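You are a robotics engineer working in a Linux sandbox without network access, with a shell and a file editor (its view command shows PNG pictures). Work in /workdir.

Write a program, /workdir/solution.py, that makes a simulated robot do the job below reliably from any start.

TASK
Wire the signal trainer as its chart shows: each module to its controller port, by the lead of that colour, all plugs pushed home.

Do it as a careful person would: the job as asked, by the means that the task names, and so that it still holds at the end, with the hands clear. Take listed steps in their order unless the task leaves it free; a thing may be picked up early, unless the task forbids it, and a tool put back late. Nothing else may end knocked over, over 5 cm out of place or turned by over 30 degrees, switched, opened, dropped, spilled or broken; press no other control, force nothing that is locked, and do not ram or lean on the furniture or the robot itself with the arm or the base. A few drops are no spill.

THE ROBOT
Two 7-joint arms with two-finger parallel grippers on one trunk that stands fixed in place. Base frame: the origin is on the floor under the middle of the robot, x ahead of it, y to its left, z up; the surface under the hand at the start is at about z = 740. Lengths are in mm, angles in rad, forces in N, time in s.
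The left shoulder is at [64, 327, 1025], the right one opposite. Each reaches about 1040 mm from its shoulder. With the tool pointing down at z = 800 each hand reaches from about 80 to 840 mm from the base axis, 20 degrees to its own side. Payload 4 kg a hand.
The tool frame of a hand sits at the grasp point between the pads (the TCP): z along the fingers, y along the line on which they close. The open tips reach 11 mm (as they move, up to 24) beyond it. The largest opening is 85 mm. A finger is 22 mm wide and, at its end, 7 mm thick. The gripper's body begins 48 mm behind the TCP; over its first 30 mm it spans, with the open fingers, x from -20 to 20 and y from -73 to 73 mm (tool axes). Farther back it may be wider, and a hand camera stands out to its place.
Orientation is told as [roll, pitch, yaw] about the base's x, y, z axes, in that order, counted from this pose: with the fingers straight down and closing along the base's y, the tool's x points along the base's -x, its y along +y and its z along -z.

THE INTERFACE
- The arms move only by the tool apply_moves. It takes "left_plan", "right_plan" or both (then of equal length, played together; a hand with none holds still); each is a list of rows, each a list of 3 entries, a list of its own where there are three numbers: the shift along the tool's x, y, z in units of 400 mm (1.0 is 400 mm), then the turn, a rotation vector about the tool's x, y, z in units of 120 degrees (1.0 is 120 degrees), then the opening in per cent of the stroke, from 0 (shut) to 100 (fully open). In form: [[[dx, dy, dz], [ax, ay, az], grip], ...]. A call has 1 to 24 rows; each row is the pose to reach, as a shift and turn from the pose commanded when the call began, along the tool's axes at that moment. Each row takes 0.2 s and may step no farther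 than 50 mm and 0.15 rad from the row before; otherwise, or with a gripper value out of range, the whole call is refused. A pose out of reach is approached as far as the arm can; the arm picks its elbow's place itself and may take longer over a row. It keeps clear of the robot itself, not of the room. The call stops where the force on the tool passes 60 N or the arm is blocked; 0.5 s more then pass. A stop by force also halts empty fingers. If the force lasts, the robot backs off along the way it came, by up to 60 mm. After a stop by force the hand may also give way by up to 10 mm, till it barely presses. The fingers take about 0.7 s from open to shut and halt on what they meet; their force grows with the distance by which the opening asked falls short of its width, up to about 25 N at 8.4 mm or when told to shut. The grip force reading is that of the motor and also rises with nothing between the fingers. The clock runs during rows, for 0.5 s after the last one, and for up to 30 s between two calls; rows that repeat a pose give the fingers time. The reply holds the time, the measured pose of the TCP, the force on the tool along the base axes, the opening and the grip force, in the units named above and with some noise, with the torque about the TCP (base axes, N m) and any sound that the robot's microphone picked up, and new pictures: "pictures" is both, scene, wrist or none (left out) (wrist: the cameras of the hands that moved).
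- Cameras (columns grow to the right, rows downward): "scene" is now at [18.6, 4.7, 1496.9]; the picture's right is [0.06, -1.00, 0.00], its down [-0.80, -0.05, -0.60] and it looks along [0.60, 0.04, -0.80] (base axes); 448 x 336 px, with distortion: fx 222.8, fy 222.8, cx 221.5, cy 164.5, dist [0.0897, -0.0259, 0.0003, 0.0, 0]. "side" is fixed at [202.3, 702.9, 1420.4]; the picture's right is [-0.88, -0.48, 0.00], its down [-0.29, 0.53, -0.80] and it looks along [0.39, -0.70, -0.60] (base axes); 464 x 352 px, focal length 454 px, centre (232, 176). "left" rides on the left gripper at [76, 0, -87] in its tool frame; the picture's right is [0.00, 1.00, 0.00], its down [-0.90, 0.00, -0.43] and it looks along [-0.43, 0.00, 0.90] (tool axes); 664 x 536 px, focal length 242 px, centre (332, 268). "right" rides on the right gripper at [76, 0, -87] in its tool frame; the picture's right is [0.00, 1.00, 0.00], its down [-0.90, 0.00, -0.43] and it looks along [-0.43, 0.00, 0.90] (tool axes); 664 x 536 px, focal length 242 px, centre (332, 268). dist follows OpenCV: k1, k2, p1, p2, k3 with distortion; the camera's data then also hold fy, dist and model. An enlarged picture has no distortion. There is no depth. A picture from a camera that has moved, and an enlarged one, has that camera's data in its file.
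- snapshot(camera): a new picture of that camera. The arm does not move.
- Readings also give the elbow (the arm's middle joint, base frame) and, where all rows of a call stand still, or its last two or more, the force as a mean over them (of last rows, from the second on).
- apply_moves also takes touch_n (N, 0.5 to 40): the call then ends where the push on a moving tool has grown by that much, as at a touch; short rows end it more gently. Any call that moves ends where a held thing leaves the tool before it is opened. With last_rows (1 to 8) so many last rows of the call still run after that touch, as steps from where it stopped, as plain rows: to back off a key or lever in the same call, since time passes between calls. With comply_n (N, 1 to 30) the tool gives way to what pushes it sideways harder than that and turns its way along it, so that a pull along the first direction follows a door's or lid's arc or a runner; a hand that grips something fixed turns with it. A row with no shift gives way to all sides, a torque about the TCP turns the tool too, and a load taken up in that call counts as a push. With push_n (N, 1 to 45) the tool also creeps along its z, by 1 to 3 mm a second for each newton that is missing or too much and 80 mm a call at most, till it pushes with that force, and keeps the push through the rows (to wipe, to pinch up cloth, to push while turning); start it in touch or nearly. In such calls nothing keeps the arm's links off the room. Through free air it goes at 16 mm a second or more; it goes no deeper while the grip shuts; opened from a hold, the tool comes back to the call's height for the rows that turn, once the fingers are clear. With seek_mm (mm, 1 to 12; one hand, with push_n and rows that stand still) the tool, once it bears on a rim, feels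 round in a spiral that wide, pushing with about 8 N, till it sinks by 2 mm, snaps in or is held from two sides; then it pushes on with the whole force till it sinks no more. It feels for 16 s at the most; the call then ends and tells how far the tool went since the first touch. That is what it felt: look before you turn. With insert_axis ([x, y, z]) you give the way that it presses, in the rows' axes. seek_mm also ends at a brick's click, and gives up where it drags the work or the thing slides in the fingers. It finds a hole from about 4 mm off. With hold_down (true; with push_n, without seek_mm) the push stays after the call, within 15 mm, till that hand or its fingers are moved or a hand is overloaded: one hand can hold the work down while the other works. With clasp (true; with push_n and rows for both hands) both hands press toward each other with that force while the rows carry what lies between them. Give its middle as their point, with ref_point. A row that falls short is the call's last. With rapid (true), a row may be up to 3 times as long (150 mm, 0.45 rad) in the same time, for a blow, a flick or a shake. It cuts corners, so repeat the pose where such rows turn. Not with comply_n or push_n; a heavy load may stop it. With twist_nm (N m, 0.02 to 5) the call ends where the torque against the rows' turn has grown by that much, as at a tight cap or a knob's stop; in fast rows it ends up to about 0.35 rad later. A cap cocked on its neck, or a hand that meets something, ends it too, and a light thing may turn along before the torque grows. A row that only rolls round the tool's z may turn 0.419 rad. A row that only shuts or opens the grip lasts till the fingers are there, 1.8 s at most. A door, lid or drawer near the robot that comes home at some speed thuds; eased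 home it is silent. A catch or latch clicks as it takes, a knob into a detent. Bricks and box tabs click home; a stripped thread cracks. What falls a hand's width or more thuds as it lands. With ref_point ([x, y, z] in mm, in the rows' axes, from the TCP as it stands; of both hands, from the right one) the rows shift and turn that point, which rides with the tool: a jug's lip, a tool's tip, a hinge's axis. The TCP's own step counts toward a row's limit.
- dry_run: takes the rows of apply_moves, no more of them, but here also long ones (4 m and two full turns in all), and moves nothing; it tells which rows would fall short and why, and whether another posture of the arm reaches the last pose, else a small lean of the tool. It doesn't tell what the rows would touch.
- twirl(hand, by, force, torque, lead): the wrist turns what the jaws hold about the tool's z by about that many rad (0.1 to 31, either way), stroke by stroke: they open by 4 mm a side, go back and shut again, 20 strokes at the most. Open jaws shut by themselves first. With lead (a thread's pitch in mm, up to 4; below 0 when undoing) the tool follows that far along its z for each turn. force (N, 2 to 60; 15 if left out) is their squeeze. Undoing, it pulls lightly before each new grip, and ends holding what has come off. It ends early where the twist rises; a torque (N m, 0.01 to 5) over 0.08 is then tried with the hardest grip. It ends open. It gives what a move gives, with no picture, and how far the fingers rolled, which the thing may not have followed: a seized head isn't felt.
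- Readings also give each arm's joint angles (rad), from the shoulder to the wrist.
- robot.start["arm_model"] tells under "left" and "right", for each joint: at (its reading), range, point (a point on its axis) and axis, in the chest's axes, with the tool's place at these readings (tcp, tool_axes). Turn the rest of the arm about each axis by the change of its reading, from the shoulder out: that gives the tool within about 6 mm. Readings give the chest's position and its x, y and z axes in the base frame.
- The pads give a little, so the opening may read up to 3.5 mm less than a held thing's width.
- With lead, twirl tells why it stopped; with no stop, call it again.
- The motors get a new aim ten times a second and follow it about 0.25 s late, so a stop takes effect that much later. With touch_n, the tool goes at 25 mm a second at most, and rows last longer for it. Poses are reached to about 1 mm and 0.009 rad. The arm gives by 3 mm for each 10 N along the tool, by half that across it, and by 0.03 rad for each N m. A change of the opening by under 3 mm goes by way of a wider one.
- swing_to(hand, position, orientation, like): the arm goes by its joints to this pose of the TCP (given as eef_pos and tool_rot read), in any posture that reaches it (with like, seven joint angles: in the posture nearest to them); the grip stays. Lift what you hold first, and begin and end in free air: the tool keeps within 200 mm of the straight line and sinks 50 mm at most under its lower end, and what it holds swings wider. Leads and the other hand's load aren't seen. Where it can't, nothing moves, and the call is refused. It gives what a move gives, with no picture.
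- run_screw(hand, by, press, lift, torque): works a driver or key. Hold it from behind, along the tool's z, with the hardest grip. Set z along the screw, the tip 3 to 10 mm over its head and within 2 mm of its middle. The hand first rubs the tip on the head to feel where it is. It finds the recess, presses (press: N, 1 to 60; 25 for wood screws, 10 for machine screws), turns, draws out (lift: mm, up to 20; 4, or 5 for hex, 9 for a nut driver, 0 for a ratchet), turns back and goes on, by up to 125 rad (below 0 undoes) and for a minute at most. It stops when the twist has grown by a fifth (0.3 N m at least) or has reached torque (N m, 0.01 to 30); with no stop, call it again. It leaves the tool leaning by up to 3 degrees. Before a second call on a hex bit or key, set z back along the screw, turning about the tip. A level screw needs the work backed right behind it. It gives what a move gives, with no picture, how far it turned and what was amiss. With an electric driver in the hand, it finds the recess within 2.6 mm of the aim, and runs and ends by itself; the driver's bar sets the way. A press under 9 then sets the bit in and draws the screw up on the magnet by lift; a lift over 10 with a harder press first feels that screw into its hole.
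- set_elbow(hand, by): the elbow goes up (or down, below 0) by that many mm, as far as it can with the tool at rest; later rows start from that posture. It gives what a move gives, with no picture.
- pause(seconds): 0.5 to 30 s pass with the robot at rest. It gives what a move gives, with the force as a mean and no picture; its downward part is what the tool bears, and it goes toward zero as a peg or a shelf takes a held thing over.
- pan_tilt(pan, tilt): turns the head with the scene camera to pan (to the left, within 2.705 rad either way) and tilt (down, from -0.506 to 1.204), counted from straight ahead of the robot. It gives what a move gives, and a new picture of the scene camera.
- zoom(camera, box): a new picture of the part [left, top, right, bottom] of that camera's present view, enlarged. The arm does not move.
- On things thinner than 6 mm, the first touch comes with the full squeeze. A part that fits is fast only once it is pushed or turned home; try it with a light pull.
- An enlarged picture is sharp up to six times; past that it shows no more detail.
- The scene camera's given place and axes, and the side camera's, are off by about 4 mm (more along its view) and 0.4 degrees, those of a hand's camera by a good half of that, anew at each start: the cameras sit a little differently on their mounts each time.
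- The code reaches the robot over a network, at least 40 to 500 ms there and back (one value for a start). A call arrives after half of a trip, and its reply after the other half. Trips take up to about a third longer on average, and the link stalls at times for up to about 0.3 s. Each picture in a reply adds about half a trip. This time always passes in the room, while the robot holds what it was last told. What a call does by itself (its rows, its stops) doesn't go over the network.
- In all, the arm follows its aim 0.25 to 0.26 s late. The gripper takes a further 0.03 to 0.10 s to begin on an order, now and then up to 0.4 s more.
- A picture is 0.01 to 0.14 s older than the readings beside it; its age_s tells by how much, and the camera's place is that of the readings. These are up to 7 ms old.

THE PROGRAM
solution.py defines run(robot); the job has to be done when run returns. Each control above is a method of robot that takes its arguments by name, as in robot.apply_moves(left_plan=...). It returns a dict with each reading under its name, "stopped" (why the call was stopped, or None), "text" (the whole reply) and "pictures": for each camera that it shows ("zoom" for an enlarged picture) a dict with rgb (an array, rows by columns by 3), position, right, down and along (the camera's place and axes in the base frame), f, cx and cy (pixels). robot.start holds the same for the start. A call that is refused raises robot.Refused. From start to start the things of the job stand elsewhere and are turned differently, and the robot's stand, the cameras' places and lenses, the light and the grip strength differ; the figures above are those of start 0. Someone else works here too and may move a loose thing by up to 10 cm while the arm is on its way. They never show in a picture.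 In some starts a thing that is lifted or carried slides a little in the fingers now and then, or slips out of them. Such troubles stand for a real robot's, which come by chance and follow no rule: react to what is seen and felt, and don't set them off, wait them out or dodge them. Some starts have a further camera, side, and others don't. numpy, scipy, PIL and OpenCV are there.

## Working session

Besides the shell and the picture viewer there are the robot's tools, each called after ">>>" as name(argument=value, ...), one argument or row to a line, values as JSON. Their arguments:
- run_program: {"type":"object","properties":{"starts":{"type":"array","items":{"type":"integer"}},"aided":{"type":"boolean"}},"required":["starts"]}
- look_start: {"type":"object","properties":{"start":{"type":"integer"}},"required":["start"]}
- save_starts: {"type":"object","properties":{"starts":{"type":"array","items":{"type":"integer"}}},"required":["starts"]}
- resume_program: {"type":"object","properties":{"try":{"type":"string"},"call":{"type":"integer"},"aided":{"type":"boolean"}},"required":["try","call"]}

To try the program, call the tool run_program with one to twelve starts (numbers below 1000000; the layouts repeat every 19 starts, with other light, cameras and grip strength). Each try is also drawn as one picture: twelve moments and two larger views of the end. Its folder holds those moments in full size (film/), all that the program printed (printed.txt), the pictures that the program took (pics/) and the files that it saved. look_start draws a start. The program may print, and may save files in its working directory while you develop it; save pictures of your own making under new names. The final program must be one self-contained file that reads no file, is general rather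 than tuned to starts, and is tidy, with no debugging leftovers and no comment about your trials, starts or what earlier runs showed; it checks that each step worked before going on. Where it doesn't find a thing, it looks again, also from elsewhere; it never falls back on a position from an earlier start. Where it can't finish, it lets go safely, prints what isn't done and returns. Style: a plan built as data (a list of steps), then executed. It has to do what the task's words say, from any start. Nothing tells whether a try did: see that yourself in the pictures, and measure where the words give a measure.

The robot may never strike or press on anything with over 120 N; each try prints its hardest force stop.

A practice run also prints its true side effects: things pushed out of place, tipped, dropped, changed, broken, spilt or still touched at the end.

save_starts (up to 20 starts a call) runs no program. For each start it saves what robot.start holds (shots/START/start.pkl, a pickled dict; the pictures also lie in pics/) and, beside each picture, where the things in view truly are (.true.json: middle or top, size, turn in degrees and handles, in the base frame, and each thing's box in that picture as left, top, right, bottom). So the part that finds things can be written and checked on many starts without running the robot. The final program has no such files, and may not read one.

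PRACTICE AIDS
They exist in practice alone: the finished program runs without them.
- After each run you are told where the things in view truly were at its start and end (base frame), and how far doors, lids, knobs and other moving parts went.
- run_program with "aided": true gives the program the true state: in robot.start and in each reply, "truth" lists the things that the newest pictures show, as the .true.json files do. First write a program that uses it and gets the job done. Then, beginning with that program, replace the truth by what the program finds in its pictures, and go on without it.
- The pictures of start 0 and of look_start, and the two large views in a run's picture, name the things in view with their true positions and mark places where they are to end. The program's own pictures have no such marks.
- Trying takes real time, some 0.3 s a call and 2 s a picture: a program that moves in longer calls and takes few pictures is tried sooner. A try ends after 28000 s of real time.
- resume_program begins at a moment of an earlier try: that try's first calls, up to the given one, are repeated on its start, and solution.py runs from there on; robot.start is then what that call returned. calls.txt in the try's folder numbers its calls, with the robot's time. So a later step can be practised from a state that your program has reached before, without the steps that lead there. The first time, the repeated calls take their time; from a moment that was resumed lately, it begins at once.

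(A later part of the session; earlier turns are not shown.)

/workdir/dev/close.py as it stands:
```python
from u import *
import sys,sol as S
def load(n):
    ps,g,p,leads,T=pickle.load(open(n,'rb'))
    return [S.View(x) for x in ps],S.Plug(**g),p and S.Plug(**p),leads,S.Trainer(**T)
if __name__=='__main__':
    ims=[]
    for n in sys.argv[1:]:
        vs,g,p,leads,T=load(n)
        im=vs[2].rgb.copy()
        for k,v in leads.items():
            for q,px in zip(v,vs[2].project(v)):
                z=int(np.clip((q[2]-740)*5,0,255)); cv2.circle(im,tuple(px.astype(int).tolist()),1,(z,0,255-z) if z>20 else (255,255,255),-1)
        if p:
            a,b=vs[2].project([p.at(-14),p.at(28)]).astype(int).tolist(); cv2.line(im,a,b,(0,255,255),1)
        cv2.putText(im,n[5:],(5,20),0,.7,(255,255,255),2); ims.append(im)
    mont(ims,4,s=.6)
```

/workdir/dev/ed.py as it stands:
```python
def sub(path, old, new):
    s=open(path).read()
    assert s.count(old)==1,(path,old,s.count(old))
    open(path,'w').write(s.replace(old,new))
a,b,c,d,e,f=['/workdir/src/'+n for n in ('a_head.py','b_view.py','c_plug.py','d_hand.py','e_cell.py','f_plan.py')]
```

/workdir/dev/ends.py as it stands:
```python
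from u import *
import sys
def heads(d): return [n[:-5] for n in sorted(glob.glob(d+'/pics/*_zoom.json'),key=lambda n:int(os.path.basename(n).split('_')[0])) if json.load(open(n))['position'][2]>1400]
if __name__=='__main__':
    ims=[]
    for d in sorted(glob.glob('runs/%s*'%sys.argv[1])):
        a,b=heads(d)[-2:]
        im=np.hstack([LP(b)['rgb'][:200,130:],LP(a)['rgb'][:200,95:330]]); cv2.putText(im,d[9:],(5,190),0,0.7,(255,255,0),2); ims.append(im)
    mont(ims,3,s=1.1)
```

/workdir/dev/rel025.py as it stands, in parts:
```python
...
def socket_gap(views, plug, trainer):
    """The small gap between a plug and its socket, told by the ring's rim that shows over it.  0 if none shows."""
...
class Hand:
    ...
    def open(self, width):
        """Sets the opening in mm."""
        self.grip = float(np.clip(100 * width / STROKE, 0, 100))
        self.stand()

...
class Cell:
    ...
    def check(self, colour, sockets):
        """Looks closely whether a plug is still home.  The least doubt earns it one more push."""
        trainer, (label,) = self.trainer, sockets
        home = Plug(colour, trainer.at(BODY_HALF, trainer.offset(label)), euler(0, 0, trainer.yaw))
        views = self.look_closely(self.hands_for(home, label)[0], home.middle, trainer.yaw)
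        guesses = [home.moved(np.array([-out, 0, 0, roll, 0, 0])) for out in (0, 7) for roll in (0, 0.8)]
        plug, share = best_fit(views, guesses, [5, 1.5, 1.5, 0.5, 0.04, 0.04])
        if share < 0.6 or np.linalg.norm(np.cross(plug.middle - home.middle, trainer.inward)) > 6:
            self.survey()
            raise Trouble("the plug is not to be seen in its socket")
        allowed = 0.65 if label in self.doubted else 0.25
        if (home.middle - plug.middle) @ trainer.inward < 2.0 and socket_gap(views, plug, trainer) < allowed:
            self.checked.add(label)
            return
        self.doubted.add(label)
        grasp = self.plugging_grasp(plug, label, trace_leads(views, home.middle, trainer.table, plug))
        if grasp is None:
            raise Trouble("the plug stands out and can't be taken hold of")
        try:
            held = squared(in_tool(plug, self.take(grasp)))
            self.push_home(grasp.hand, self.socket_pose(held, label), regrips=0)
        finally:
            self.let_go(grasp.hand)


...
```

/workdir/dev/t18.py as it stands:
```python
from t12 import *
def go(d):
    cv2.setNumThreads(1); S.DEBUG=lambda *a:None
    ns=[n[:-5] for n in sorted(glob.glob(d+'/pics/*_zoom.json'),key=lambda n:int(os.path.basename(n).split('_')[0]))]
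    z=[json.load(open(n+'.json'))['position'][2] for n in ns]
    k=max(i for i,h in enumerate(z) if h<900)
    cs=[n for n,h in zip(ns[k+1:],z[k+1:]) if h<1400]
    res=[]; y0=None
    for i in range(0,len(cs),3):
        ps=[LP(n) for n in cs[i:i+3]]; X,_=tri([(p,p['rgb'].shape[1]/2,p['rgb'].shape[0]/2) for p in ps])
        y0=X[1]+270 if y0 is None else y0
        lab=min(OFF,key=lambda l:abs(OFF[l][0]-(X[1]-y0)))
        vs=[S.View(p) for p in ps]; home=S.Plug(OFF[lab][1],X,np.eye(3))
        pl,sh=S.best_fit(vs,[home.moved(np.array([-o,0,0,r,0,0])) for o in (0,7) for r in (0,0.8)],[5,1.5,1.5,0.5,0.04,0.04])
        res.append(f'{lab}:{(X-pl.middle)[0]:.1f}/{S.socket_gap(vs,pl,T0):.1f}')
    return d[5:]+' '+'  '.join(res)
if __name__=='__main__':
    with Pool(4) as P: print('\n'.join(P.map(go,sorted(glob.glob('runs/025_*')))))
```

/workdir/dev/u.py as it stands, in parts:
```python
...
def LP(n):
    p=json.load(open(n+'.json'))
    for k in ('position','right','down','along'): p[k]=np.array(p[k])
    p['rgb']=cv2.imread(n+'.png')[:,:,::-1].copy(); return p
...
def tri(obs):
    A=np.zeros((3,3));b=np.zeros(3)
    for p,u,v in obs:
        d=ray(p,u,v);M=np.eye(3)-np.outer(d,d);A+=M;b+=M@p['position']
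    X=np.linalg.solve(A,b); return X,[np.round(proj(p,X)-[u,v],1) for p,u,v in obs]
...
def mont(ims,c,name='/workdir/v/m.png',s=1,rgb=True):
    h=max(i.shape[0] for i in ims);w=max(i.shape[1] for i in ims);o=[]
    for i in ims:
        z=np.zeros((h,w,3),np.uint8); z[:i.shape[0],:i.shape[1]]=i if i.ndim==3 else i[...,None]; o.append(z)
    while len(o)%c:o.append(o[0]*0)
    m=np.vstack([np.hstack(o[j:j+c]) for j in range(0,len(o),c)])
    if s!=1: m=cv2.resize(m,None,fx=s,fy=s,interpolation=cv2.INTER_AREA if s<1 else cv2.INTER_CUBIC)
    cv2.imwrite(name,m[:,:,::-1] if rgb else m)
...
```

```bash
cd /workdir && cat > /tmp/e.py <<'E'
import sys; sys.path.insert(0,'/workdir/dev')
from ed import *
sub(e,'''        allowed = 0.65 if label in self.doubted else 0.25
        if (home.middle - plug.middle) @ trainer.inward < 2.0 and socket_gap(views, plug, trainer) < allowed:
''','''        most_out, most_gap = (3.0, 0.65) if label in self.doubted else (2.0, 0.25)
        if (home.middle - plug.middle) @ trainer.inward < most_out and socket_gap(views, plug, trainer) < most_gap:
''')
E
./py /tmp/e.py && ./py dev/release.py solution.py && cp solution.py dev/rel026.py && diff dev/rel025.py solution.py; ./py -c "import ast;ast.parse(open('solution.py').read())"
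```

```text
unused run
unused connect
unused check
1485 lines
1404,1405c1404,1405
<         allowed = 0.65 if label in self.doubted else 0.25
<         if (home.middle - plug.middle) @ trainer.inward < 2.0 and socket_gap(views, plug, trainer) < allowed:
---
>         most_out, most_gap = (3.0, 0.65) if label in self.doubted else (2.0, 0.25)
>         if (home.middle - plug.middle) @ trainer.inward < most_out and socket_gap(views, plug, trainer) < most_gap:
```

>>> run_program(
  starts=[148,149,150,151,152,153,154,166,4242,31415,141421,866025],
)

```text
start 148: the program ran to its end; ended at 910 s after 459 calls; force stops 0; side effects: none; picture: runs/026_start148/film.png
truly, at the start (base frame, mm): blue lead middle [315.0, 277.0, 743.0]; blue plug middle [394.0, 353.0, 746.0], turned -70.0 degrees; blue plug middle [425.0, 269.0, 746.0], turned -70.0 degrees; green lead middle [357.0, 51.0, 743.0]; green plug middle [419.0, 142.0, 746.0], turned -58.0 degrees; green plug middle [466.0, 65.0, 746.0], turned -58.0 degrees; red lead middle [384.0, -68.0, 743.0]; red plug middle [481.0, -27.0, 746.0], turned -86.0 degrees; red plug middle [487.0, -117.0, 746.0], turned -86.0 degrees; yellow lead middle [229.0, -91.0, 741.0]; yellow plug middle [335.0, -62.0, 747.0], turned -99.0 degrees; yellow plug middle [321.0, -152.0, 746.0], turned -99.0 degrees
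truly, at the end (base frame, mm): blue lead middle [462.0, -135.0, 781.0]; blue plug middle [538.0, -250.0, 785.0], turned 91.0 degrees; blue plug middle [538.0, -12.0, 785.0], turned -90.0 degrees; green lead middle [462.0, 172.0, 765.0]; green plug middle [538.0, 290.0, 785.0], turned -90.0 degrees; green plug middle [538.0, 52.0, 785.0], turned -91.0 degrees; red lead middle [441.0, -102.0, 765.0]; red plug middle [538.0, -64.0, 785.0], turned -90.0 degrees; red plug middle [538.0, -160.0, 785.0], turned -90.0 degrees; yellow lead middle [442.0, 148.0, 771.0]; yellow plug middle [538.0, 104.0, 784.0], turned 92.0 degrees; yellow plug middle [538.0, 200.0, 785.0], turned -90.0 degrees; folded orange t-shirt middle [473.0, 628.0, 769.0], turned -89.0 degrees; folded orange t-shirt middle [480.0, 631.0, 749.0], turned -91.0 degrees; turret middle [550.0, -650.0, 775.0], turned -90.0 degrees; elbow housing middle [650.0, -647.0, 785.0], turned -90.0 degrees
all leads are connected and all plugs are home

start 149: the program ran to its end; ended at 975 s after 437 calls; force stops 0; side effects: none; picture: runs/026_start149/film.png
truly, at the start (base frame, mm): blue lead middle [374.0, 190.0, 743.0]; blue plug middle [462.0, 255.0, 746.0], turned -78.0 degrees; blue plug middle [481.0, 167.0, 746.0], turned -78.0 degrees; green lead middle [383.0, 46.0, 743.0]; green plug middle [473.0, 109.0, 746.0], turned -80.0 degrees; green plug middle [489.0, 20.0, 746.0], turned -80.0 degrees; red lead middle [306.0, 73.0, 744.0]; red plug middle [414.0, 45.0, 747.0], turned -127.0 degrees; red plug middle [356.0, -23.0, 746.0], turned -128.0 degrees; yellow lead middle [360.0, -288.0, 743.0]; yellow plug middle [452.0, -229.0, 746.0], turned -81.0 degrees; yellow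 plug middle [466.0, -318.0, 746.0], turned -81.0 degrees
truly, at the end (base frame, mm): blue lead middle [462.0, -177.0, 785.0]; blue plug middle [538.0, -300.0, 785.0], turned -90.0 degrees; blue plug middle [538.0, -62.0, 785.0], turned 90.0 degrees; green lead middle [461.0, 121.0, 767.0]; green plug middle [538.0, 240.0, 785.0], turned -90.0 degrees; green plug middle [538.0, 2.0, 785.0], turned -90.0 degrees; red lead middle [441.0, -161.0, 762.0]; red plug middle [538.0, -114.0, 785.0], turned -90.0 degrees; red plug middle [538.0, -210.0, 785.0], turned -90.0 degrees; yellow lead middle [441.0, 102.0, 763.0]; yellow plug middle [538.0, 150.0, 785.0], turned -90.0 degrees; yellow plug middle [538.0, 54.0, 785.0], turned -90.0 degrees; folded orange t-shirt middle [473.0, 578.0, 769.0], turned -89.0 degrees; folded orange t-shirt middle [480.0, 581.0, 749.0], turned -91.0 degrees; turret middle [550.0, -700.0, 775.0], turned -90.0 degrees; elbow housing middle [650.0, -697.0, 785.0], turned -90.0 degrees
all leads are connected and all plugs are home

start 150: the program ran to its end; ended at 1068 s after 438 calls; force stops 0; side effects: none; picture: runs/026_start150/film.png
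truly, at the start (base frame, mm): blue lead middle [258.0, 114.0, 743.0]; blue plug middle [364.0, 141.0, 746.0], turned -100.0 degrees; blue plug middle [349.0, 52.0, 746.0], turned -100.0 degrees; green lead middle [241.0, -19.0, 743.0]; green plug middle [351.0, -14.0, 746.0], turned -112.0 degrees; green plug middle [318.0, -97.0, 746.0], turned -112.0 degrees; red lead middle [324.0, -63.0, 744.0]; red plug middle [437.0, -69.0, 746.0], turned -122.0 degrees; red plug middle [389.0, -146.0, 746.0], turned -122.0 degrees; yellow lead middle [337.0, -263.0, 743.0]; yellow plug middle [445.0, -243.0, 746.0], turned -104.0 degrees; yellow plug middle [424.0, -330.0, 746.0], turned -104.0 degrees
truly, at the end (base frame, mm): blue lead middle [412.0, -184.0, 778.0]; blue plug middle [488.0, -300.0, 785.0], turned 90.0 degrees; blue plug middle [488.0, -62.0, 785.0], turned -90.0 degrees; green lead middle [412.0, 125.0, 781.0]; green plug middle [488.0, 2.0, 785.0], turned -90.0 degrees; green plug middle [488.0, 240.0, 785.0], turned 90.0 degrees; red lead middle [392.0, -172.0, 764.0]; red plug middle [488.0, -114.0, 785.0], turned -90.0 degrees; red plug middle [488.0, -210.0, 785.0], turned -90.0 degrees; yellow lead middle [391.0, 102.0, 763.0]; yellow plug middle [488.0, 150.0, 785.0], turned -90.0 degrees; yellow plug middle [488.0, 54.0, 785.0], turned -90.0 degrees; folded orange t-shirt middle [423.0, 578.0, 769.0], turned -89.0 degrees; folded orange t-shirt middle [430.0, 581.0, 749.0], turned -91.0 degrees; turret middle [500.0, -700.0, 775.0], turned -90.0 degrees; elbow housing middle [600.0, -697.0, 785.0], turned -90.0 degrees
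all leads are connected and all plugs are home

start 151: the program ran to its end; ended at 891 s after 444 calls; force stops 0; side effects: none; picture: runs/026_start151/film.png
truly, at the start (base frame, mm): blue lead middle [392.0, 197.0, 743.0]; blue plug middle [492.0, 242.0, 746.0], turned -90.0 degrees; blue plug middle [493.0, 152.0, 746.0], turned -90.0 degrees; green lead middle [304.0, 52.0, 743.0]; green plug middle [414.0, 58.0, 746.0], turned -111.0 degrees; green plug middle [382.0, -26.0, 746.0], turned -111.0 degrees; red lead middle [327.0, -170.0, 743.0]; red plug middle [388.0, -78.0, 746.0], turned -57.0 degrees; red plug middle [434.0, -151.0, 746.0], turned -57.0 degrees; yellow lead middle [366.0, -272.0, 743.0]; yellow plug middle [465.0, -235.0, 746.0], turned -95.0 degrees; yellow plug middle [467.0, -320.0, 746.0], turned -94.0 degrees
truly, at the end (base frame, mm): blue lead middle [460.0, -181.0, 772.0]; blue plug middle [538.0, -62.0, 785.0], turned -90.0 degrees; blue plug middle [538.0, -300.0, 785.0], turned -91.0 degrees; green lead middle [461.0, 121.0, 767.0]; green plug middle [538.0, 240.0, 785.0], turned -89.0 degrees; green plug middle [538.0, 3.0, 785.0], turned -91.0 degrees; red lead middle [441.0, -162.0, 763.0]; red plug middle [538.0, -114.0, 785.0], turned -90.0 degrees; red plug middle [538.0, -210.0, 785.0], turned -90.0 degrees; yellow lead middle [441.0, 101.0, 763.0]; yellow plug middle [538.0, 150.0, 785.0], turned -90.0 degrees; yellow plug middle [538.0, 54.0, 785.0], turned -90.0 degrees; folded orange t-shirt middle [473.0, 578.0, 769.0], turned -89.0 degrees; folded orange t-shirt middle [480.0, 581.0, 749.0], turned -91.0 degrees; turret middle [550.0, -700.0, 775.0], turned -90.0 degrees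; elbow housing middle [650.0, -697.0, 785.0], turned -90.0 degrees
all leads are connected and all plugs are home

start 152: the program ran to its end; ended at 1073 s after 479 calls; force stops 0; side effects: none; picture: runs/026_start152/film.png
truly, at the start (base frame, mm): blue lead middle [419.0, 191.0, 743.0]; blue plug middle [511.0, 250.0, 746.0], turned -81.0 degrees; blue plug middle [525.0, 161.0, 746.0], turned -81.0 degrees; green lead middle [470.0, 5.0, 746.0]; green plug middle [535.0, 78.0, 747.0], turned -76.0 degrees; green plug middle [592.0, -2.0, 746.0], turned -74.0 degrees; red lead middle [464.0, 7.0, 743.0]; red plug middle [569.0, 41.0, 746.0], turned -97.0 degrees; red plug middle [558.0, -48.0, 746.0], turned -96.0 degrees; yellow lead middle [454.0, -194.0, 743.0]; yellow plug middle [545.0, -134.0, 746.0], turned -81.0 degrees; yellow plug middle [560.0, -223.0, 746.0], turned -81.0 degrees
truly, at the end (base frame, mm): blue lead middle [564.0, -85.0, 772.0]; blue plug middle [638.0, -200.0, 785.0], turned 90.0 degrees; blue plug middle [638.0, 38.0, 785.0], turned -89.0 degrees; green lead middle [564.0, 226.0, 779.0]; green plug middle [638.0, 102.0, 785.0], turned -90.0 degrees; green plug middle [638.0, 340.0, 785.0], turned 90.0 degrees; red lead middle [541.0, -61.0, 765.0]; red plug middle [638.0, -14.0, 785.0], turned -90.0 degrees; red plug middle [638.0, -110.0, 785.0], turned -89.0 degrees; yellow lead middle [544.0, 199.0, 773.0]; yellow plug middle [638.0, 154.0, 785.0], turned 120.0 degrees; yellow plug middle [638.0, 250.0, 785.0], turned -90.0 degrees; folded orange t-shirt middle [573.0, 678.0, 769.0], turned -89.0 degrees; folded orange t-shirt middle [580.0, 681.0, 749.0], turned -91.0 degrees; turret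 middle [650.0, -600.0, 775.0], turned -90.0 degrees
all leads are connected and all plugs are home

start 153: the program ran to its end; ended at 932 s after 457 calls; force stops 0; side effects: none; picture: runs/026_start153/film.png
truly, at the start (base frame, mm): blue lead middle [290.0, 358.0, 743.0]; blue plug middle [400.0, 357.0, 746.0], turned -115.0 degrees; blue plug middle [362.0, 275.0, 746.0], turned -115.0 degrees; green lead middle [266.0, 144.0, 743.0]; green plug middle [365.0, 192.0, 746.0], turned -88.0 degrees; green plug middle [367.0, 102.0, 746.0], turned -88.0 degrees; red lead middle [352.0, -5.0, 743.0]; red plug middle [453.0, 37.0, 746.0], turned -92.0 degrees; red plug middle [451.0, -53.0, 746.0], turned -92.0 degrees; yellow lead middle [335.0, -97.0, 743.0]; yellow plug middle [445.0, -103.0, 746.0], turned -117.0 degrees; yellow plug middle [403.0, -183.0, 746.0], turned -117.0 degrees
truly, at the end (base frame, mm): blue lead middle [412.0, -85.0, 783.0]; blue plug middle [488.0, -200.0, 785.0], turned 90.0 degrees; blue plug middle [488.0, 38.0, 785.0], turned -90.0 degrees; green lead middle [412.0, 222.0, 766.0]; green plug middle [488.0, 340.0, 785.0], turned -90.0 degrees; green plug middle [488.0, 102.0, 785.0], turned -91.0 degrees; red lead middle [391.0, -63.0, 764.0]; red plug middle [488.0, -14.0, 785.0], turned -90.0 degrees; red plug middle [488.0, -110.0, 785.0], turned -89.0 degrees; yellow lead middle [393.0, 193.0, 771.0]; yellow plug middle [488.0, 154.0, 785.0], turned 91.0 degrees; yellow plug middle [488.0, 250.0, 785.0], turned -90.0 degrees; folded orange t-shirt middle [423.0, 678.0, 769.0], turned -89.0 degrees; turret middle [500.0, -600.0, 775.0], turned -90.0 degrees; folded orange t-shirt middle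 [430.0, 681.0, 749.0], turned -91.0 degrees; elbow housing middle [600.0, -597.0, 785.0], turned -90.0 degrees
all leads are connected and all plugs are home

start 154: the program ran to its end; ended at 1025 s after 470 calls; force stops 0; side effects: none; picture: runs/026_start154/film.png
truly, at the start (base frame, mm): blue lead middle [371.0, 79.0, 744.0]; blue plug middle [479.0, 99.0, 746.0], turned -103.0 degrees; blue plug middle [457.0, 12.0, 746.0], turned -103.0 degrees; green lead middle [306.0, 17.0, 743.0]; green plug middle [411.0, 49.0, 746.0], turned -98.0 degrees; green plug middle [399.0, -41.0, 746.0], turned -98.0 degrees; red lead middle [371.0, -203.0, 743.0]; red plug middle [450.0, -128.0, 746.0], turned -70.0 degrees; red plug middle [481.0, -212.0, 746.0], turned -71.0 degrees; yellow lead middle [304.0, -174.0, 745.0]; yellow plug middle [411.0, -186.0, 747.0], turned -120.0 degrees; yellow plug middle [375.0, -256.0, 749.0], turned -115.0 degrees
truly, at the end (base frame, mm): blue lead middle [462.0, -227.0, 783.0]; blue plug middle [538.0, -350.0, 785.0], turned -90.0 degrees; blue plug middle [538.0, -112.0, 785.0], turned 90.0 degrees; green lead middle [458.0, 70.0, 784.0]; green plug middle [538.0, 190.0, 785.0], turned -90.0 degrees; green plug middle [538.0, -48.0, 785.0], turned -91.0 degrees; red lead middle [441.0, -212.0, 765.0]; red plug middle [538.0, -164.0, 785.0], turned -90.0 degrees; red plug middle [538.0, -260.0, 785.0], turned -90.0 degrees; yellow lead middle [444.0, 63.0, 772.0]; yellow plug middle [538.0, 4.0, 785.0], turned -90.0 degrees; yellow plug middle [538.0, 100.0, 785.0], turned 90.0 degrees; folded orange t-shirt middle [473.0, 528.0, 769.0], turned -89.0 degrees; folded orange t-shirt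 middle [480.0, 531.0, 749.0], turned -91.0 degrees; turret middle [550.0, -750.0, 775.0], turned -90.0 degrees
all leads are connected and all plugs are home

start 166: the program ran to its end; ended at 979 s after 440 calls; force stops 0; side effects: none; picture: runs/026_start166/film.png
truly, at the start (base frame, mm): blue lead middle [387.0, 283.0, 743.0]; blue plug middle [493.0, 311.0, 746.0], turned -100.0 degrees; blue plug middle [478.0, 222.0, 746.0], turned -100.0 degrees; green lead middle [370.0, 55.0, 743.0]; green plug middle [479.0, 66.0, 746.0], turned -109.0 degrees; green plug middle [451.0, -20.0, 746.0], turned -109.0 degrees; red lead middle [330.0, -101.0, 743.0]; red plug middle [440.0, -97.0, 746.0], turned -112.0 degrees; red plug middle [406.0, -180.0, 746.0], turned -112.0 degrees; yellow lead middle [394.0, -310.0, 743.0]; yellow plug middle [481.0, -243.0, 746.0], turned -77.0 degrees; yellow plug middle [502.0, -331.0, 746.0], turned -77.0 degrees; folded orange t-shirt middle [473.0, 578.0, 769.0], turned -89.0 degrees
truly, at the end (base frame, mm): blue lead middle [459.0, -180.0, 773.0]; blue plug middle [538.0, -62.0, 785.0], turned -90.0 degrees; blue plug middle [538.0, -300.0, 785.0], turned -90.0 degrees; green lead middle [461.0, 121.0, 767.0]; green plug middle [538.0, 240.0, 785.0], turned -90.0 degrees; green plug middle [538.0, 2.0, 785.0], turned -90.0 degrees; red lead middle [441.0, -162.0, 764.0]; red plug middle [538.0, -114.0, 785.0], turned -90.0 degrees; red plug middle [538.0, -210.0, 785.0], turned -90.0 degrees; yellow lead middle [441.0, 102.0, 763.0]; yellow plug middle [538.0, 150.0, 785.0], turned -90.0 degrees; yellow plug middle [538.0, 54.0, 785.0], turned -89.0 degrees; folded orange t-shirt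 middle [473.0, 578.0, 769.0], turned -89.0 degrees; folded orange t-shirt middle [480.0, 581.0, 749.0], turned -91.0 degrees; turret middle [550.0, -700.0, 775.0], turned -90.0 degrees; elbow housing middle [650.0, -697.0, 785.0], turned -90.0 degrees
all leads are connected and all plugs are home

start 4242: the program ran to its end; ended at 924 s after 438 calls; force stops 0; side effects: none; picture: runs/026_start4242/film.png
truly, at the start (base frame, mm): blue lead middle [342.0, 272.0, 743.0]; blue plug middle [408.0, 359.0, 746.0], turned -61.0 degrees; blue plug middle [451.0, 281.0, 746.0], turned -61.0 degrees; green lead middle [323.0, 128.0, 743.0]; green plug middle [419.0, 182.0, 746.0], turned -85.0 degrees; green plug middle [427.0, 92.0, 746.0], turned -85.0 degrees; red lead middle [256.0, 34.0, 743.0]; red plug middle [365.0, 47.0, 746.0], turned -108.0 degrees; red plug middle [338.0, -39.0, 746.0], turned -108.0 degrees; yellow lead middle [343.0, -229.0, 743.0]; yellow plug middle [445.0, -188.0, 746.0], turned -92.0 degrees; yellow plug middle [442.0, -278.0, 746.0], turned -92.0 degrees
truly, at the end (base frame, mm): blue lead middle [411.0, -78.0, 784.0]; blue plug middle [488.0, -200.0, 785.0], turned -90.0 degrees; blue plug middle [488.0, 38.0, 785.0], turned 90.0 degrees; green lead middle [412.0, 221.0, 765.0]; green plug middle [488.0, 340.0, 785.0], turned -90.0 degrees; green plug middle [488.0, 102.0, 785.0], turned -90.0 degrees; red lead middle [391.0, -62.0, 764.0]; red plug middle [488.0, -14.0, 785.0], turned -90.0 degrees; red plug middle [488.0, -110.0, 785.0], turned -90.0 degrees; yellow lead middle [392.0, 196.0, 771.0]; yellow plug middle [488.0, 154.0, 784.0], turned 92.0 degrees; yellow plug middle [488.0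, 250.0, 785.0], turned -90.0 degrees; folded orange t-shirt middle [424.0, 678.0, 769.0], turned -89.0 degrees; turret middle [500.0, -600.0, 775.0], turned -90.0 degrees; folded orange t-shirt middle [431.0, 681.0, 749.0], turned -91.0 degrees; elbow housing middle [600.0, -597.0, 785.0], turned -90.0 degrees
all leads are connected and all plugs are home

start 31415: the program ran to its end; ended at 932 s after 440 calls; force stops 0; side effects: none; picture: runs/026_start31415/film.png
truly, at the start (base frame, mm): blue lead middle [353.0, 314.0, 743.0]; blue plug middle [461.0, 294.0, 746.0], turned -125.0 degrees; blue plug middle [410.0, 220.0, 746.0], turned -125.0 degrees; green lead middle [393.0, -34.0, 744.0]; green plug middle [478.0, 30.0, 746.0], turned -74.0 degrees; green plug middle [503.0, -57.0, 746.0], turned -74.0 degrees; red lead middle [321.0, 5.0, 743.0]; red plug middle [427.0, -21.0, 746.0], turned -128.0 degrees; red plug middle [372.0, -92.0, 746.0], turned -128.0 degrees; yellow lead middle [337.0, -175.0, 743.0]; yellow plug middle [442.0, -144.0, 746.0], turned -98.0 degrees; yellow plug middle [431.0, -233.0, 746.0], turned -98.0 degrees
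truly, at the end (base frame, mm): blue lead middle [461.0, -134.0, 785.0]; blue plug middle [538.0, -250.0, 785.0], turned 90.0 degrees; blue plug middle [538.0, -12.0, 785.0], turned -90.0 degrees; green lead middle [463.0, 174.0, 764.0]; green plug middle [538.0, 290.0, 785.0], turned -90.0 degrees; green plug middle [538.0, 52.0, 785.0], turned -90.0 degrees; red lead middle [441.0, -112.0, 764.0]; red plug middle [538.0, -64.0, 785.0], turned -90.0 degrees; red plug middle [538.0, -160.0, 785.0], turned -90.0 degrees; yellow lead middle [441.0, 153.0, 762.0]; yellow plug middle [538.0, 200.0, 785.0], turned -90.0 degrees; yellow plug middle [538.0, 104.0, 785.0], turned -90.0 degrees; folded orange t-shirt middle [473.0, 628.0, 769.0], turned -89.0 degrees; folded orange t-shirt middle [480.0, 631.0, 749.0], turned -91.0 degrees; turret middle [550.0, -650.0, 775.0], turned -90.0 degrees; elbow housing middle [650.0, -647.0, 785.0], turned -90.0 degrees
all leads are connected and all plugs are home

start 141421: the program ran to its end; ended at 1036 s after 441 calls; force stops 0; side effects: none; picture: runs/026_start141421/film.png
truly, at the start (base frame, mm): blue lead middle [412.0, 167.0, 743.0]; blue plug middle [517.0, 200.0, 746.0], turned -97.0 degrees; blue plug middle [505.0, 110.0, 746.0], turned -97.0 degrees; green lead middle [462.0, 8.0, 744.0]; green plug middle [569.0, 33.0, 746.0], turned -101.0 degrees; green plug middle [552.0, -55.0, 746.0], turned -101.0 degrees; red lead middle [450.0, -36.0, 743.0]; red plug middle [557.0, -12.0, 746.0], turned -101.0 degrees; red plug middle [539.0, -100.0, 746.0], turned -102.0 degrees; yellow lead middle [449.0, -185.0, 743.0]; yellow plug middle [558.0, -202.0, 746.0], turned -123.0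 degrees; yellow plug middle [509.0, -277.0, 746.0], turned -123.0 degrees
truly, at the end (base frame, mm): blue lead middle [565.0, -136.0, 772.0]; blue plug middle [638.0, -249.0, 785.0], turned 94.0 degrees; blue plug middle [638.0, -12.0, 785.0], turned -89.0 degrees; green lead middle [565.0, 176.0, 779.0]; green plug middle [638.0, 52.0, 785.0], turned -90.0 degrees; green plug middle [638.0, 290.0, 785.0], turned 90.0 degrees; red lead middle [541.0, -110.0, 763.0]; red plug middle [638.0, -64.0, 785.0], turned -90.0 degrees; red plug middle [638.0, -160.0, 785.0], turned -90.0 degrees; yellow lead middle [544.0, 148.0, 772.0]; yellow plug middle [638.0, 104.0, 785.0], turned 161.0 degrees; yellow plug middle [638.0, 200.0, 785.0], turned -90.0 degrees; folded orange t-shirt middle [573.0, 628.0, 769.0], turned -89.0 degrees; folded orange t-shirt middle [580.0, 631.0, 749.0], turned -91.0 degrees; turret middle [650.0, -650.0, 775.0], turned -90.0 degrees
all leads are connected and all plugs are home

start 866025: the program ran to its end; ended at 1016 s after 439 calls; force stops 0; side effects: none; picture: runs/026_start866025/film.png
truly, at the start (base frame, mm): blue lead middle [342.0, 272.0, 743.0]; blue plug middle [408.0, 359.0, 746.0], turned -61.0 degrees; blue plug middle [451.0, 281.0, 746.0], turned -61.0 degrees; green lead middle [323.0, 128.0, 743.0]; green plug middle [419.0, 182.0, 746.0], turned -85.0 degrees; green plug middle [427.0, 92.0, 746.0], turned -85.0 degrees; red lead middle [256.0, 34.0, 743.0]; red plug middle [365.0, 47.0, 746.0], turned -108.0 degrees; red plug middle [338.0, -39.0, 746.0], turned -108.0 degrees; yellow lead middle [343.0, -229.0, 743.0]; yellow plug middle [445.0, -188.0, 746.0], turned -92.0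 degrees; yellow plug middle [442.0, -278.0, 746.0], turned -92.0 degrees
truly, at the end (base frame, mm): blue lead middle [412.0, -78.0, 780.0]; blue plug middle [488.0, -200.0, 785.0], turned -90.0 degrees; blue plug middle [488.0, 38.0, 785.0], turned 90.0 degrees; green lead middle [411.0, 222.0, 766.0]; green plug middle [488.0, 340.0, 785.0], turned -90.0 degrees; green plug middle [488.0, 102.0, 785.0], turned -91.0 degrees; red lead middle [391.0, -62.0, 765.0]; red plug middle [488.0, -14.0, 785.0], turned -90.0 degrees; red plug middle [488.0, -110.0, 785.0], turned -90.0 degrees; yellow lead middle [393.0, 197.0, 771.0]; yellow plug middle [488.0, 154.0, 785.0], turned 90.0 degrees; yellow plug middle [488.0, 250.0, 785.0], turned -90.0 degrees; folded orange t-shirt middle [424.0, 678.0, 769.0], turned -89.0 degrees; turret middle [500.0, -600.0, 775.0], turned -90.0 degrees; folded orange t-shirt middle [431.0, 681.0, 749.0], turned -91.0 degrees; elbow housing middle [600.0, -597.0, 785.0], turned -90.0 degrees
all leads are connected and all plugs are home
```

```bash
cd /workdir && cmp solution.py runs/026_start152/solution.py && echo "solution.py is the tested build"; grep -cE "DEBUG|TRUTH|SAVE\(|pickle|/workdir|truth" solution.py; ./py dev/ends.py 026 && cp v/m.png v/ends026.png; sed 's/runs\/025_/runs\/026_/' dev/t18.py > dev/t19.py && ./py dev/t19.py; cat > dev/t23.py <<'E'
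from t12 import *
ims=[]
for d in ('runs/026_start152','runs/026_start141421'):
    ns=[n[:-5] for n in sorted(glob.glob(d+'/pics/*_zoom.json'),key=lambda n:int(os.path.basename(n).split('_')[0]))]
    z=[json.load(open(n+'.json'))['position'][2] for n in ns]
    k=max(i for i,h in enumerate(z) if h<900)
    cs=[n for n,h in zip(ns[k+1:],z[k+1:]) if h<1400]; y0=None; last=None
    for i in range(0,len(cs),3):
        ps=[LP(n) for n in cs[i:i+3]]; X,_=tri([(p,p['rgb'].shape[1]/2,p['rgb'].shape[0]/2) for p in ps])
        y0=X[1]+270 if y0 is None else y0
        if abs(X[1]-y0-84)<10: last=ps
    for p in last:
        im=p['rgb'].copy(); cv2.putText(im,d[9:]+' IN A',(5,30),0,1,(255,255,0),2); ims.append(im)
mont(ims,3,s=.7)
E
./py dev/t23.py
```

```text
solution.py is the tested build
0
026_start141421 VALVE:-0.7/-0.2  LAMP:-0.6/-0.4  OUT B:-0.4/-0.1  OUT A:-0.7/0.0  IN B:0.1/-0.1  IN A:-0.1/-0.4  SENSOR:-0.6/-0.8  BUTTON:-0.5/-0.2
026_start148 VALVE:-0.5/0.0  LAMP:-1.0/-0.1  OUT B:-0.7/-0.1  OUT A:-0.6/-0.2  IN B:-0.5/-0.1  IN A:-0.4/0.0  SENSOR:-0.8/-0.5  BUTTON:0.3/-0.3
026_start149 VALVE:0.2/-0.2  LAMP:0.0/-0.1  OUT B:-0.3/-0.1  OUT A:-0.6/-0.2  IN B:0.4/-0.1  IN A:-0.2/-0.3  SENSOR:-1.2/-0.4  BUTTON:-0.5/-0.1
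026_start150 VALVE:-0.3/0.0  LAMP:-0.5/-0.2  OUT B:-0.3/-0.1  OUT A:-0.5/0.1  IN B:-0.5/0.2  IN A:-0.4/-0.1  SENSOR:-0.6/-0.1  BUTTON:-0.9/-0.1
026_start151 VALVE:0.6/-0.1  LAMP:-0.4/-0.3  OUT B:-1.0/-0.3  OUT A:-0.5/-0.3  IN B:0.5/-0.1  IN A:-1.1/-0.4  SENSOR:-0.3/-0.3  BUTTON:-0.7/-0.2
026_start152 VALVE:-0.7/-0.2  LAMP:-1.1/-0.4  OUT B:0.3/-0.5  OUT A:-0.1/-0.1  IN B:-0.9/0.1  IN A:-1.0/-0.9  SENSOR:-0.5/-0.4  BUTTON:-0.2/0.1
026_start153 VALVE:-0.4/-0.1  LAMP:-0.1/-0.2  OUT B:-0.4/-0.2  OUT A:-0.7/0.0  IN B:0.2/0.0  IN A:0.2/0.0  SENSOR:-0.3/-0.3  BUTTON:0.4/0.0
026_start154 VALVE:0.6/0.0  LAMP:-0.0/0.1  OUT B:-0.4/0.0  OUT A:-0.1/0.2  IN B:0.1/0.2  IN A:-0.3/-0.2  SENSOR:-0.1/-0.3  BUTTON:0.4/-0.1
026_start166 VALVE:-1.2/0.0  LAMP:0.2/-0.4  OUT B:0.4/-0.3  OUT A:-0.2/0.1  IN B:-0.2/0.0  IN A:0.5/-0.2  SENSOR:-0.0/-0.3  BUTTON:0.9/0.0
026_start31415 VALVE:-0.5/-0.1  LAMP:-0.7/-0.1  OUT B:-0.1/-0.1  OUT A:-0.8/-0.1  IN B:0.0/0.2  IN A:-0.9/-0.3  SENSOR:-0.4/0.1  BUTTON:-0.6/0.0
026_start4242 VALVE:-0.3/-0.2  LAMP:-0.8/-0.3  OUT B:-0.2/-0.3  OUT A:0.1/0.0  IN B:-0.2/-0.2  IN A:-0.2/-0.1  SENSOR:-0.2/-0.4  BUTTON:-0.7/-0.3
026_start866025 VALVE:-0.0/0.0  LAMP:-0.7/-0.1  OUT B:-0.7/-0.4  OUT A:0.4/-0.2  IN B:0.1/0.0  IN A:-0.6/-0.4  SENSOR:-0.7/-0.3  BUTTON:-0.6/-0.3
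```

View /workdir/v/ends026.png

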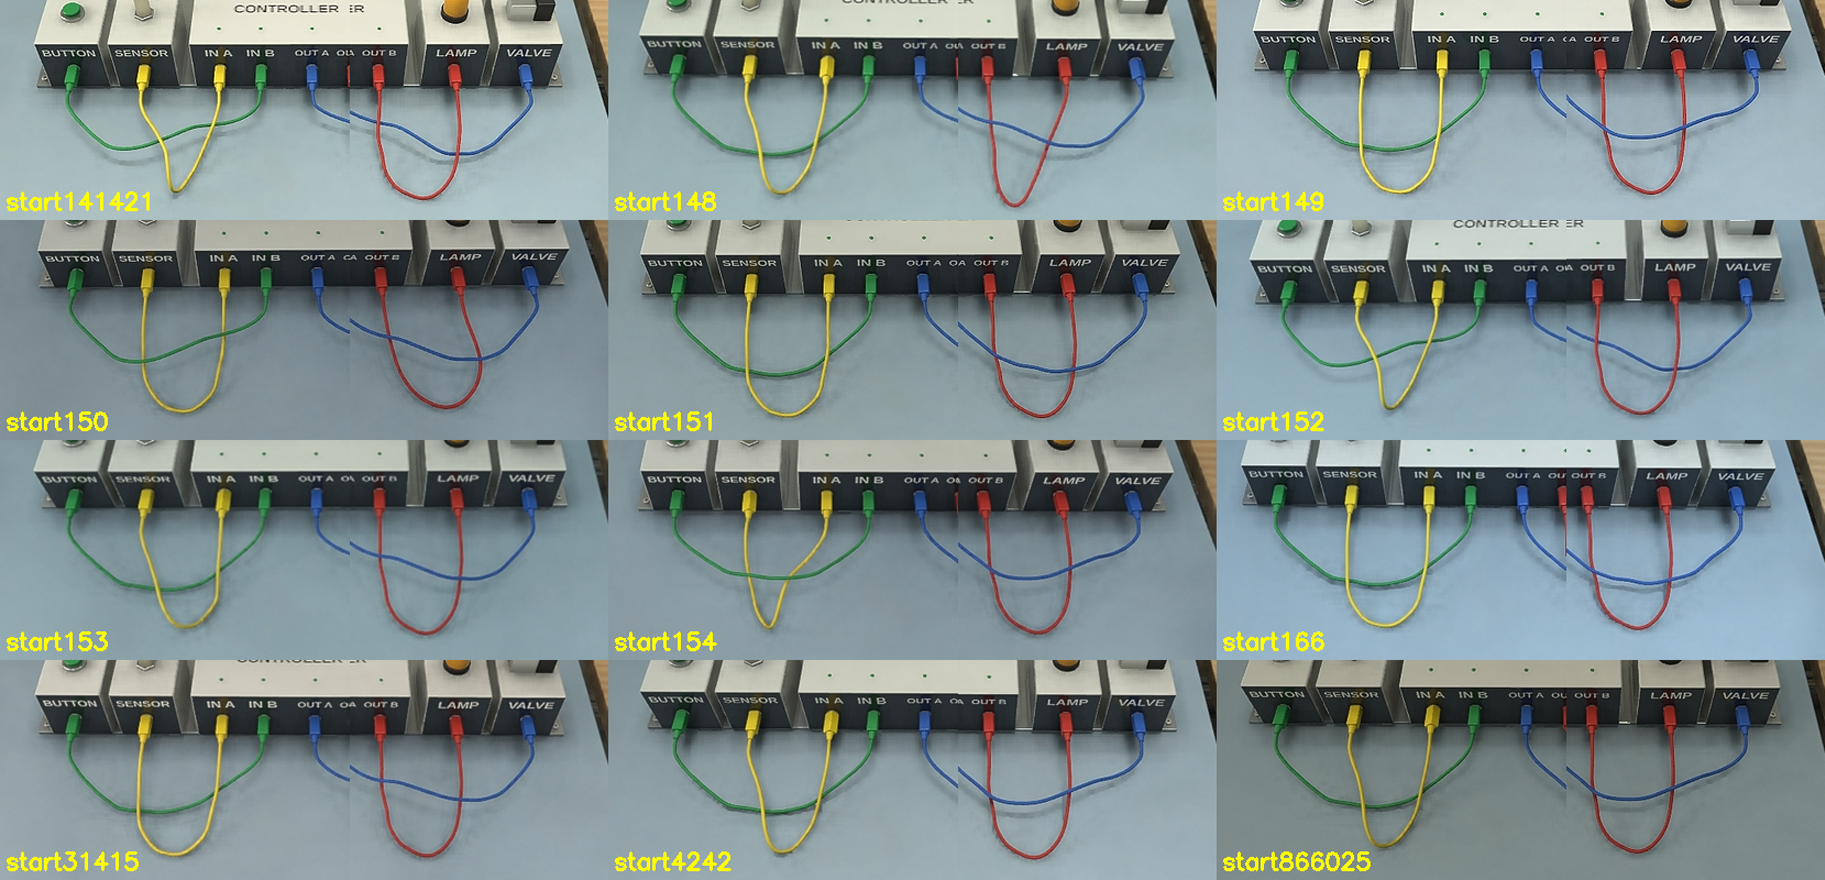

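View /workdir/v/m.png

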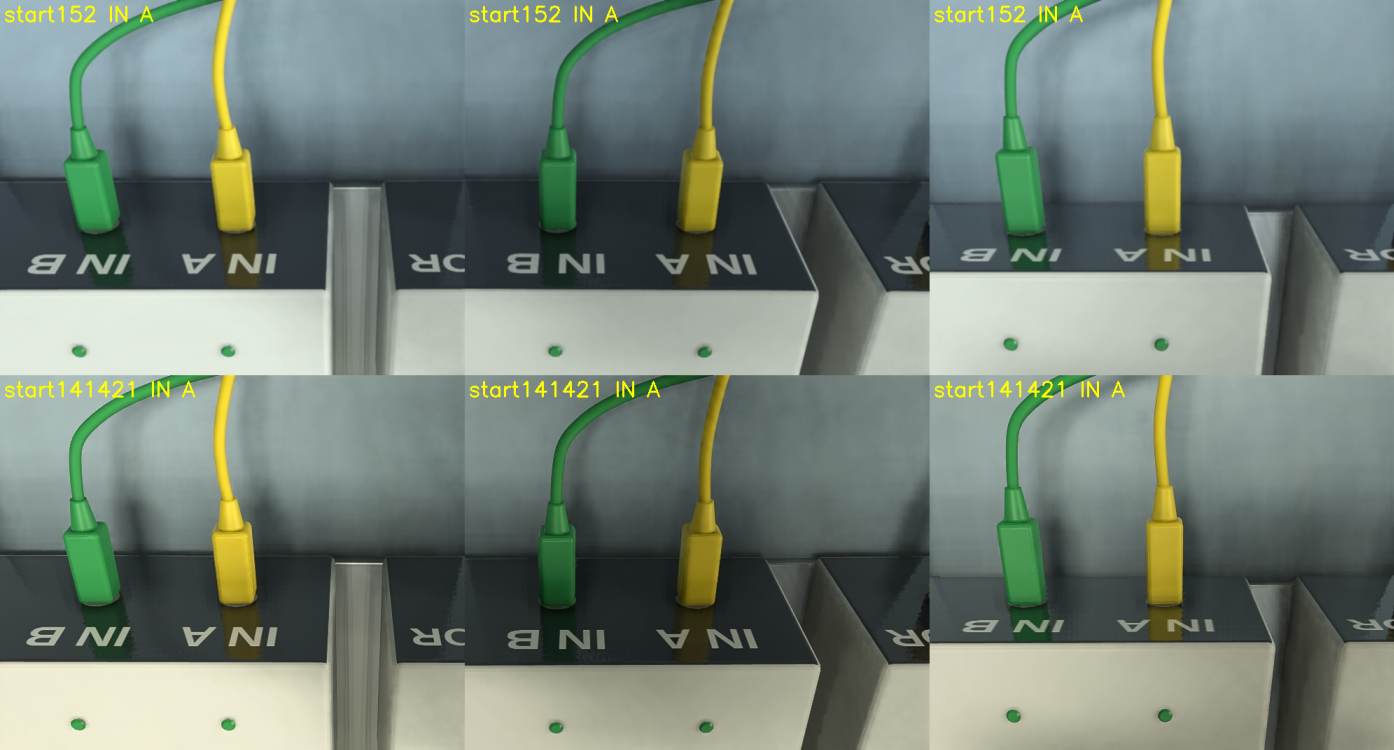

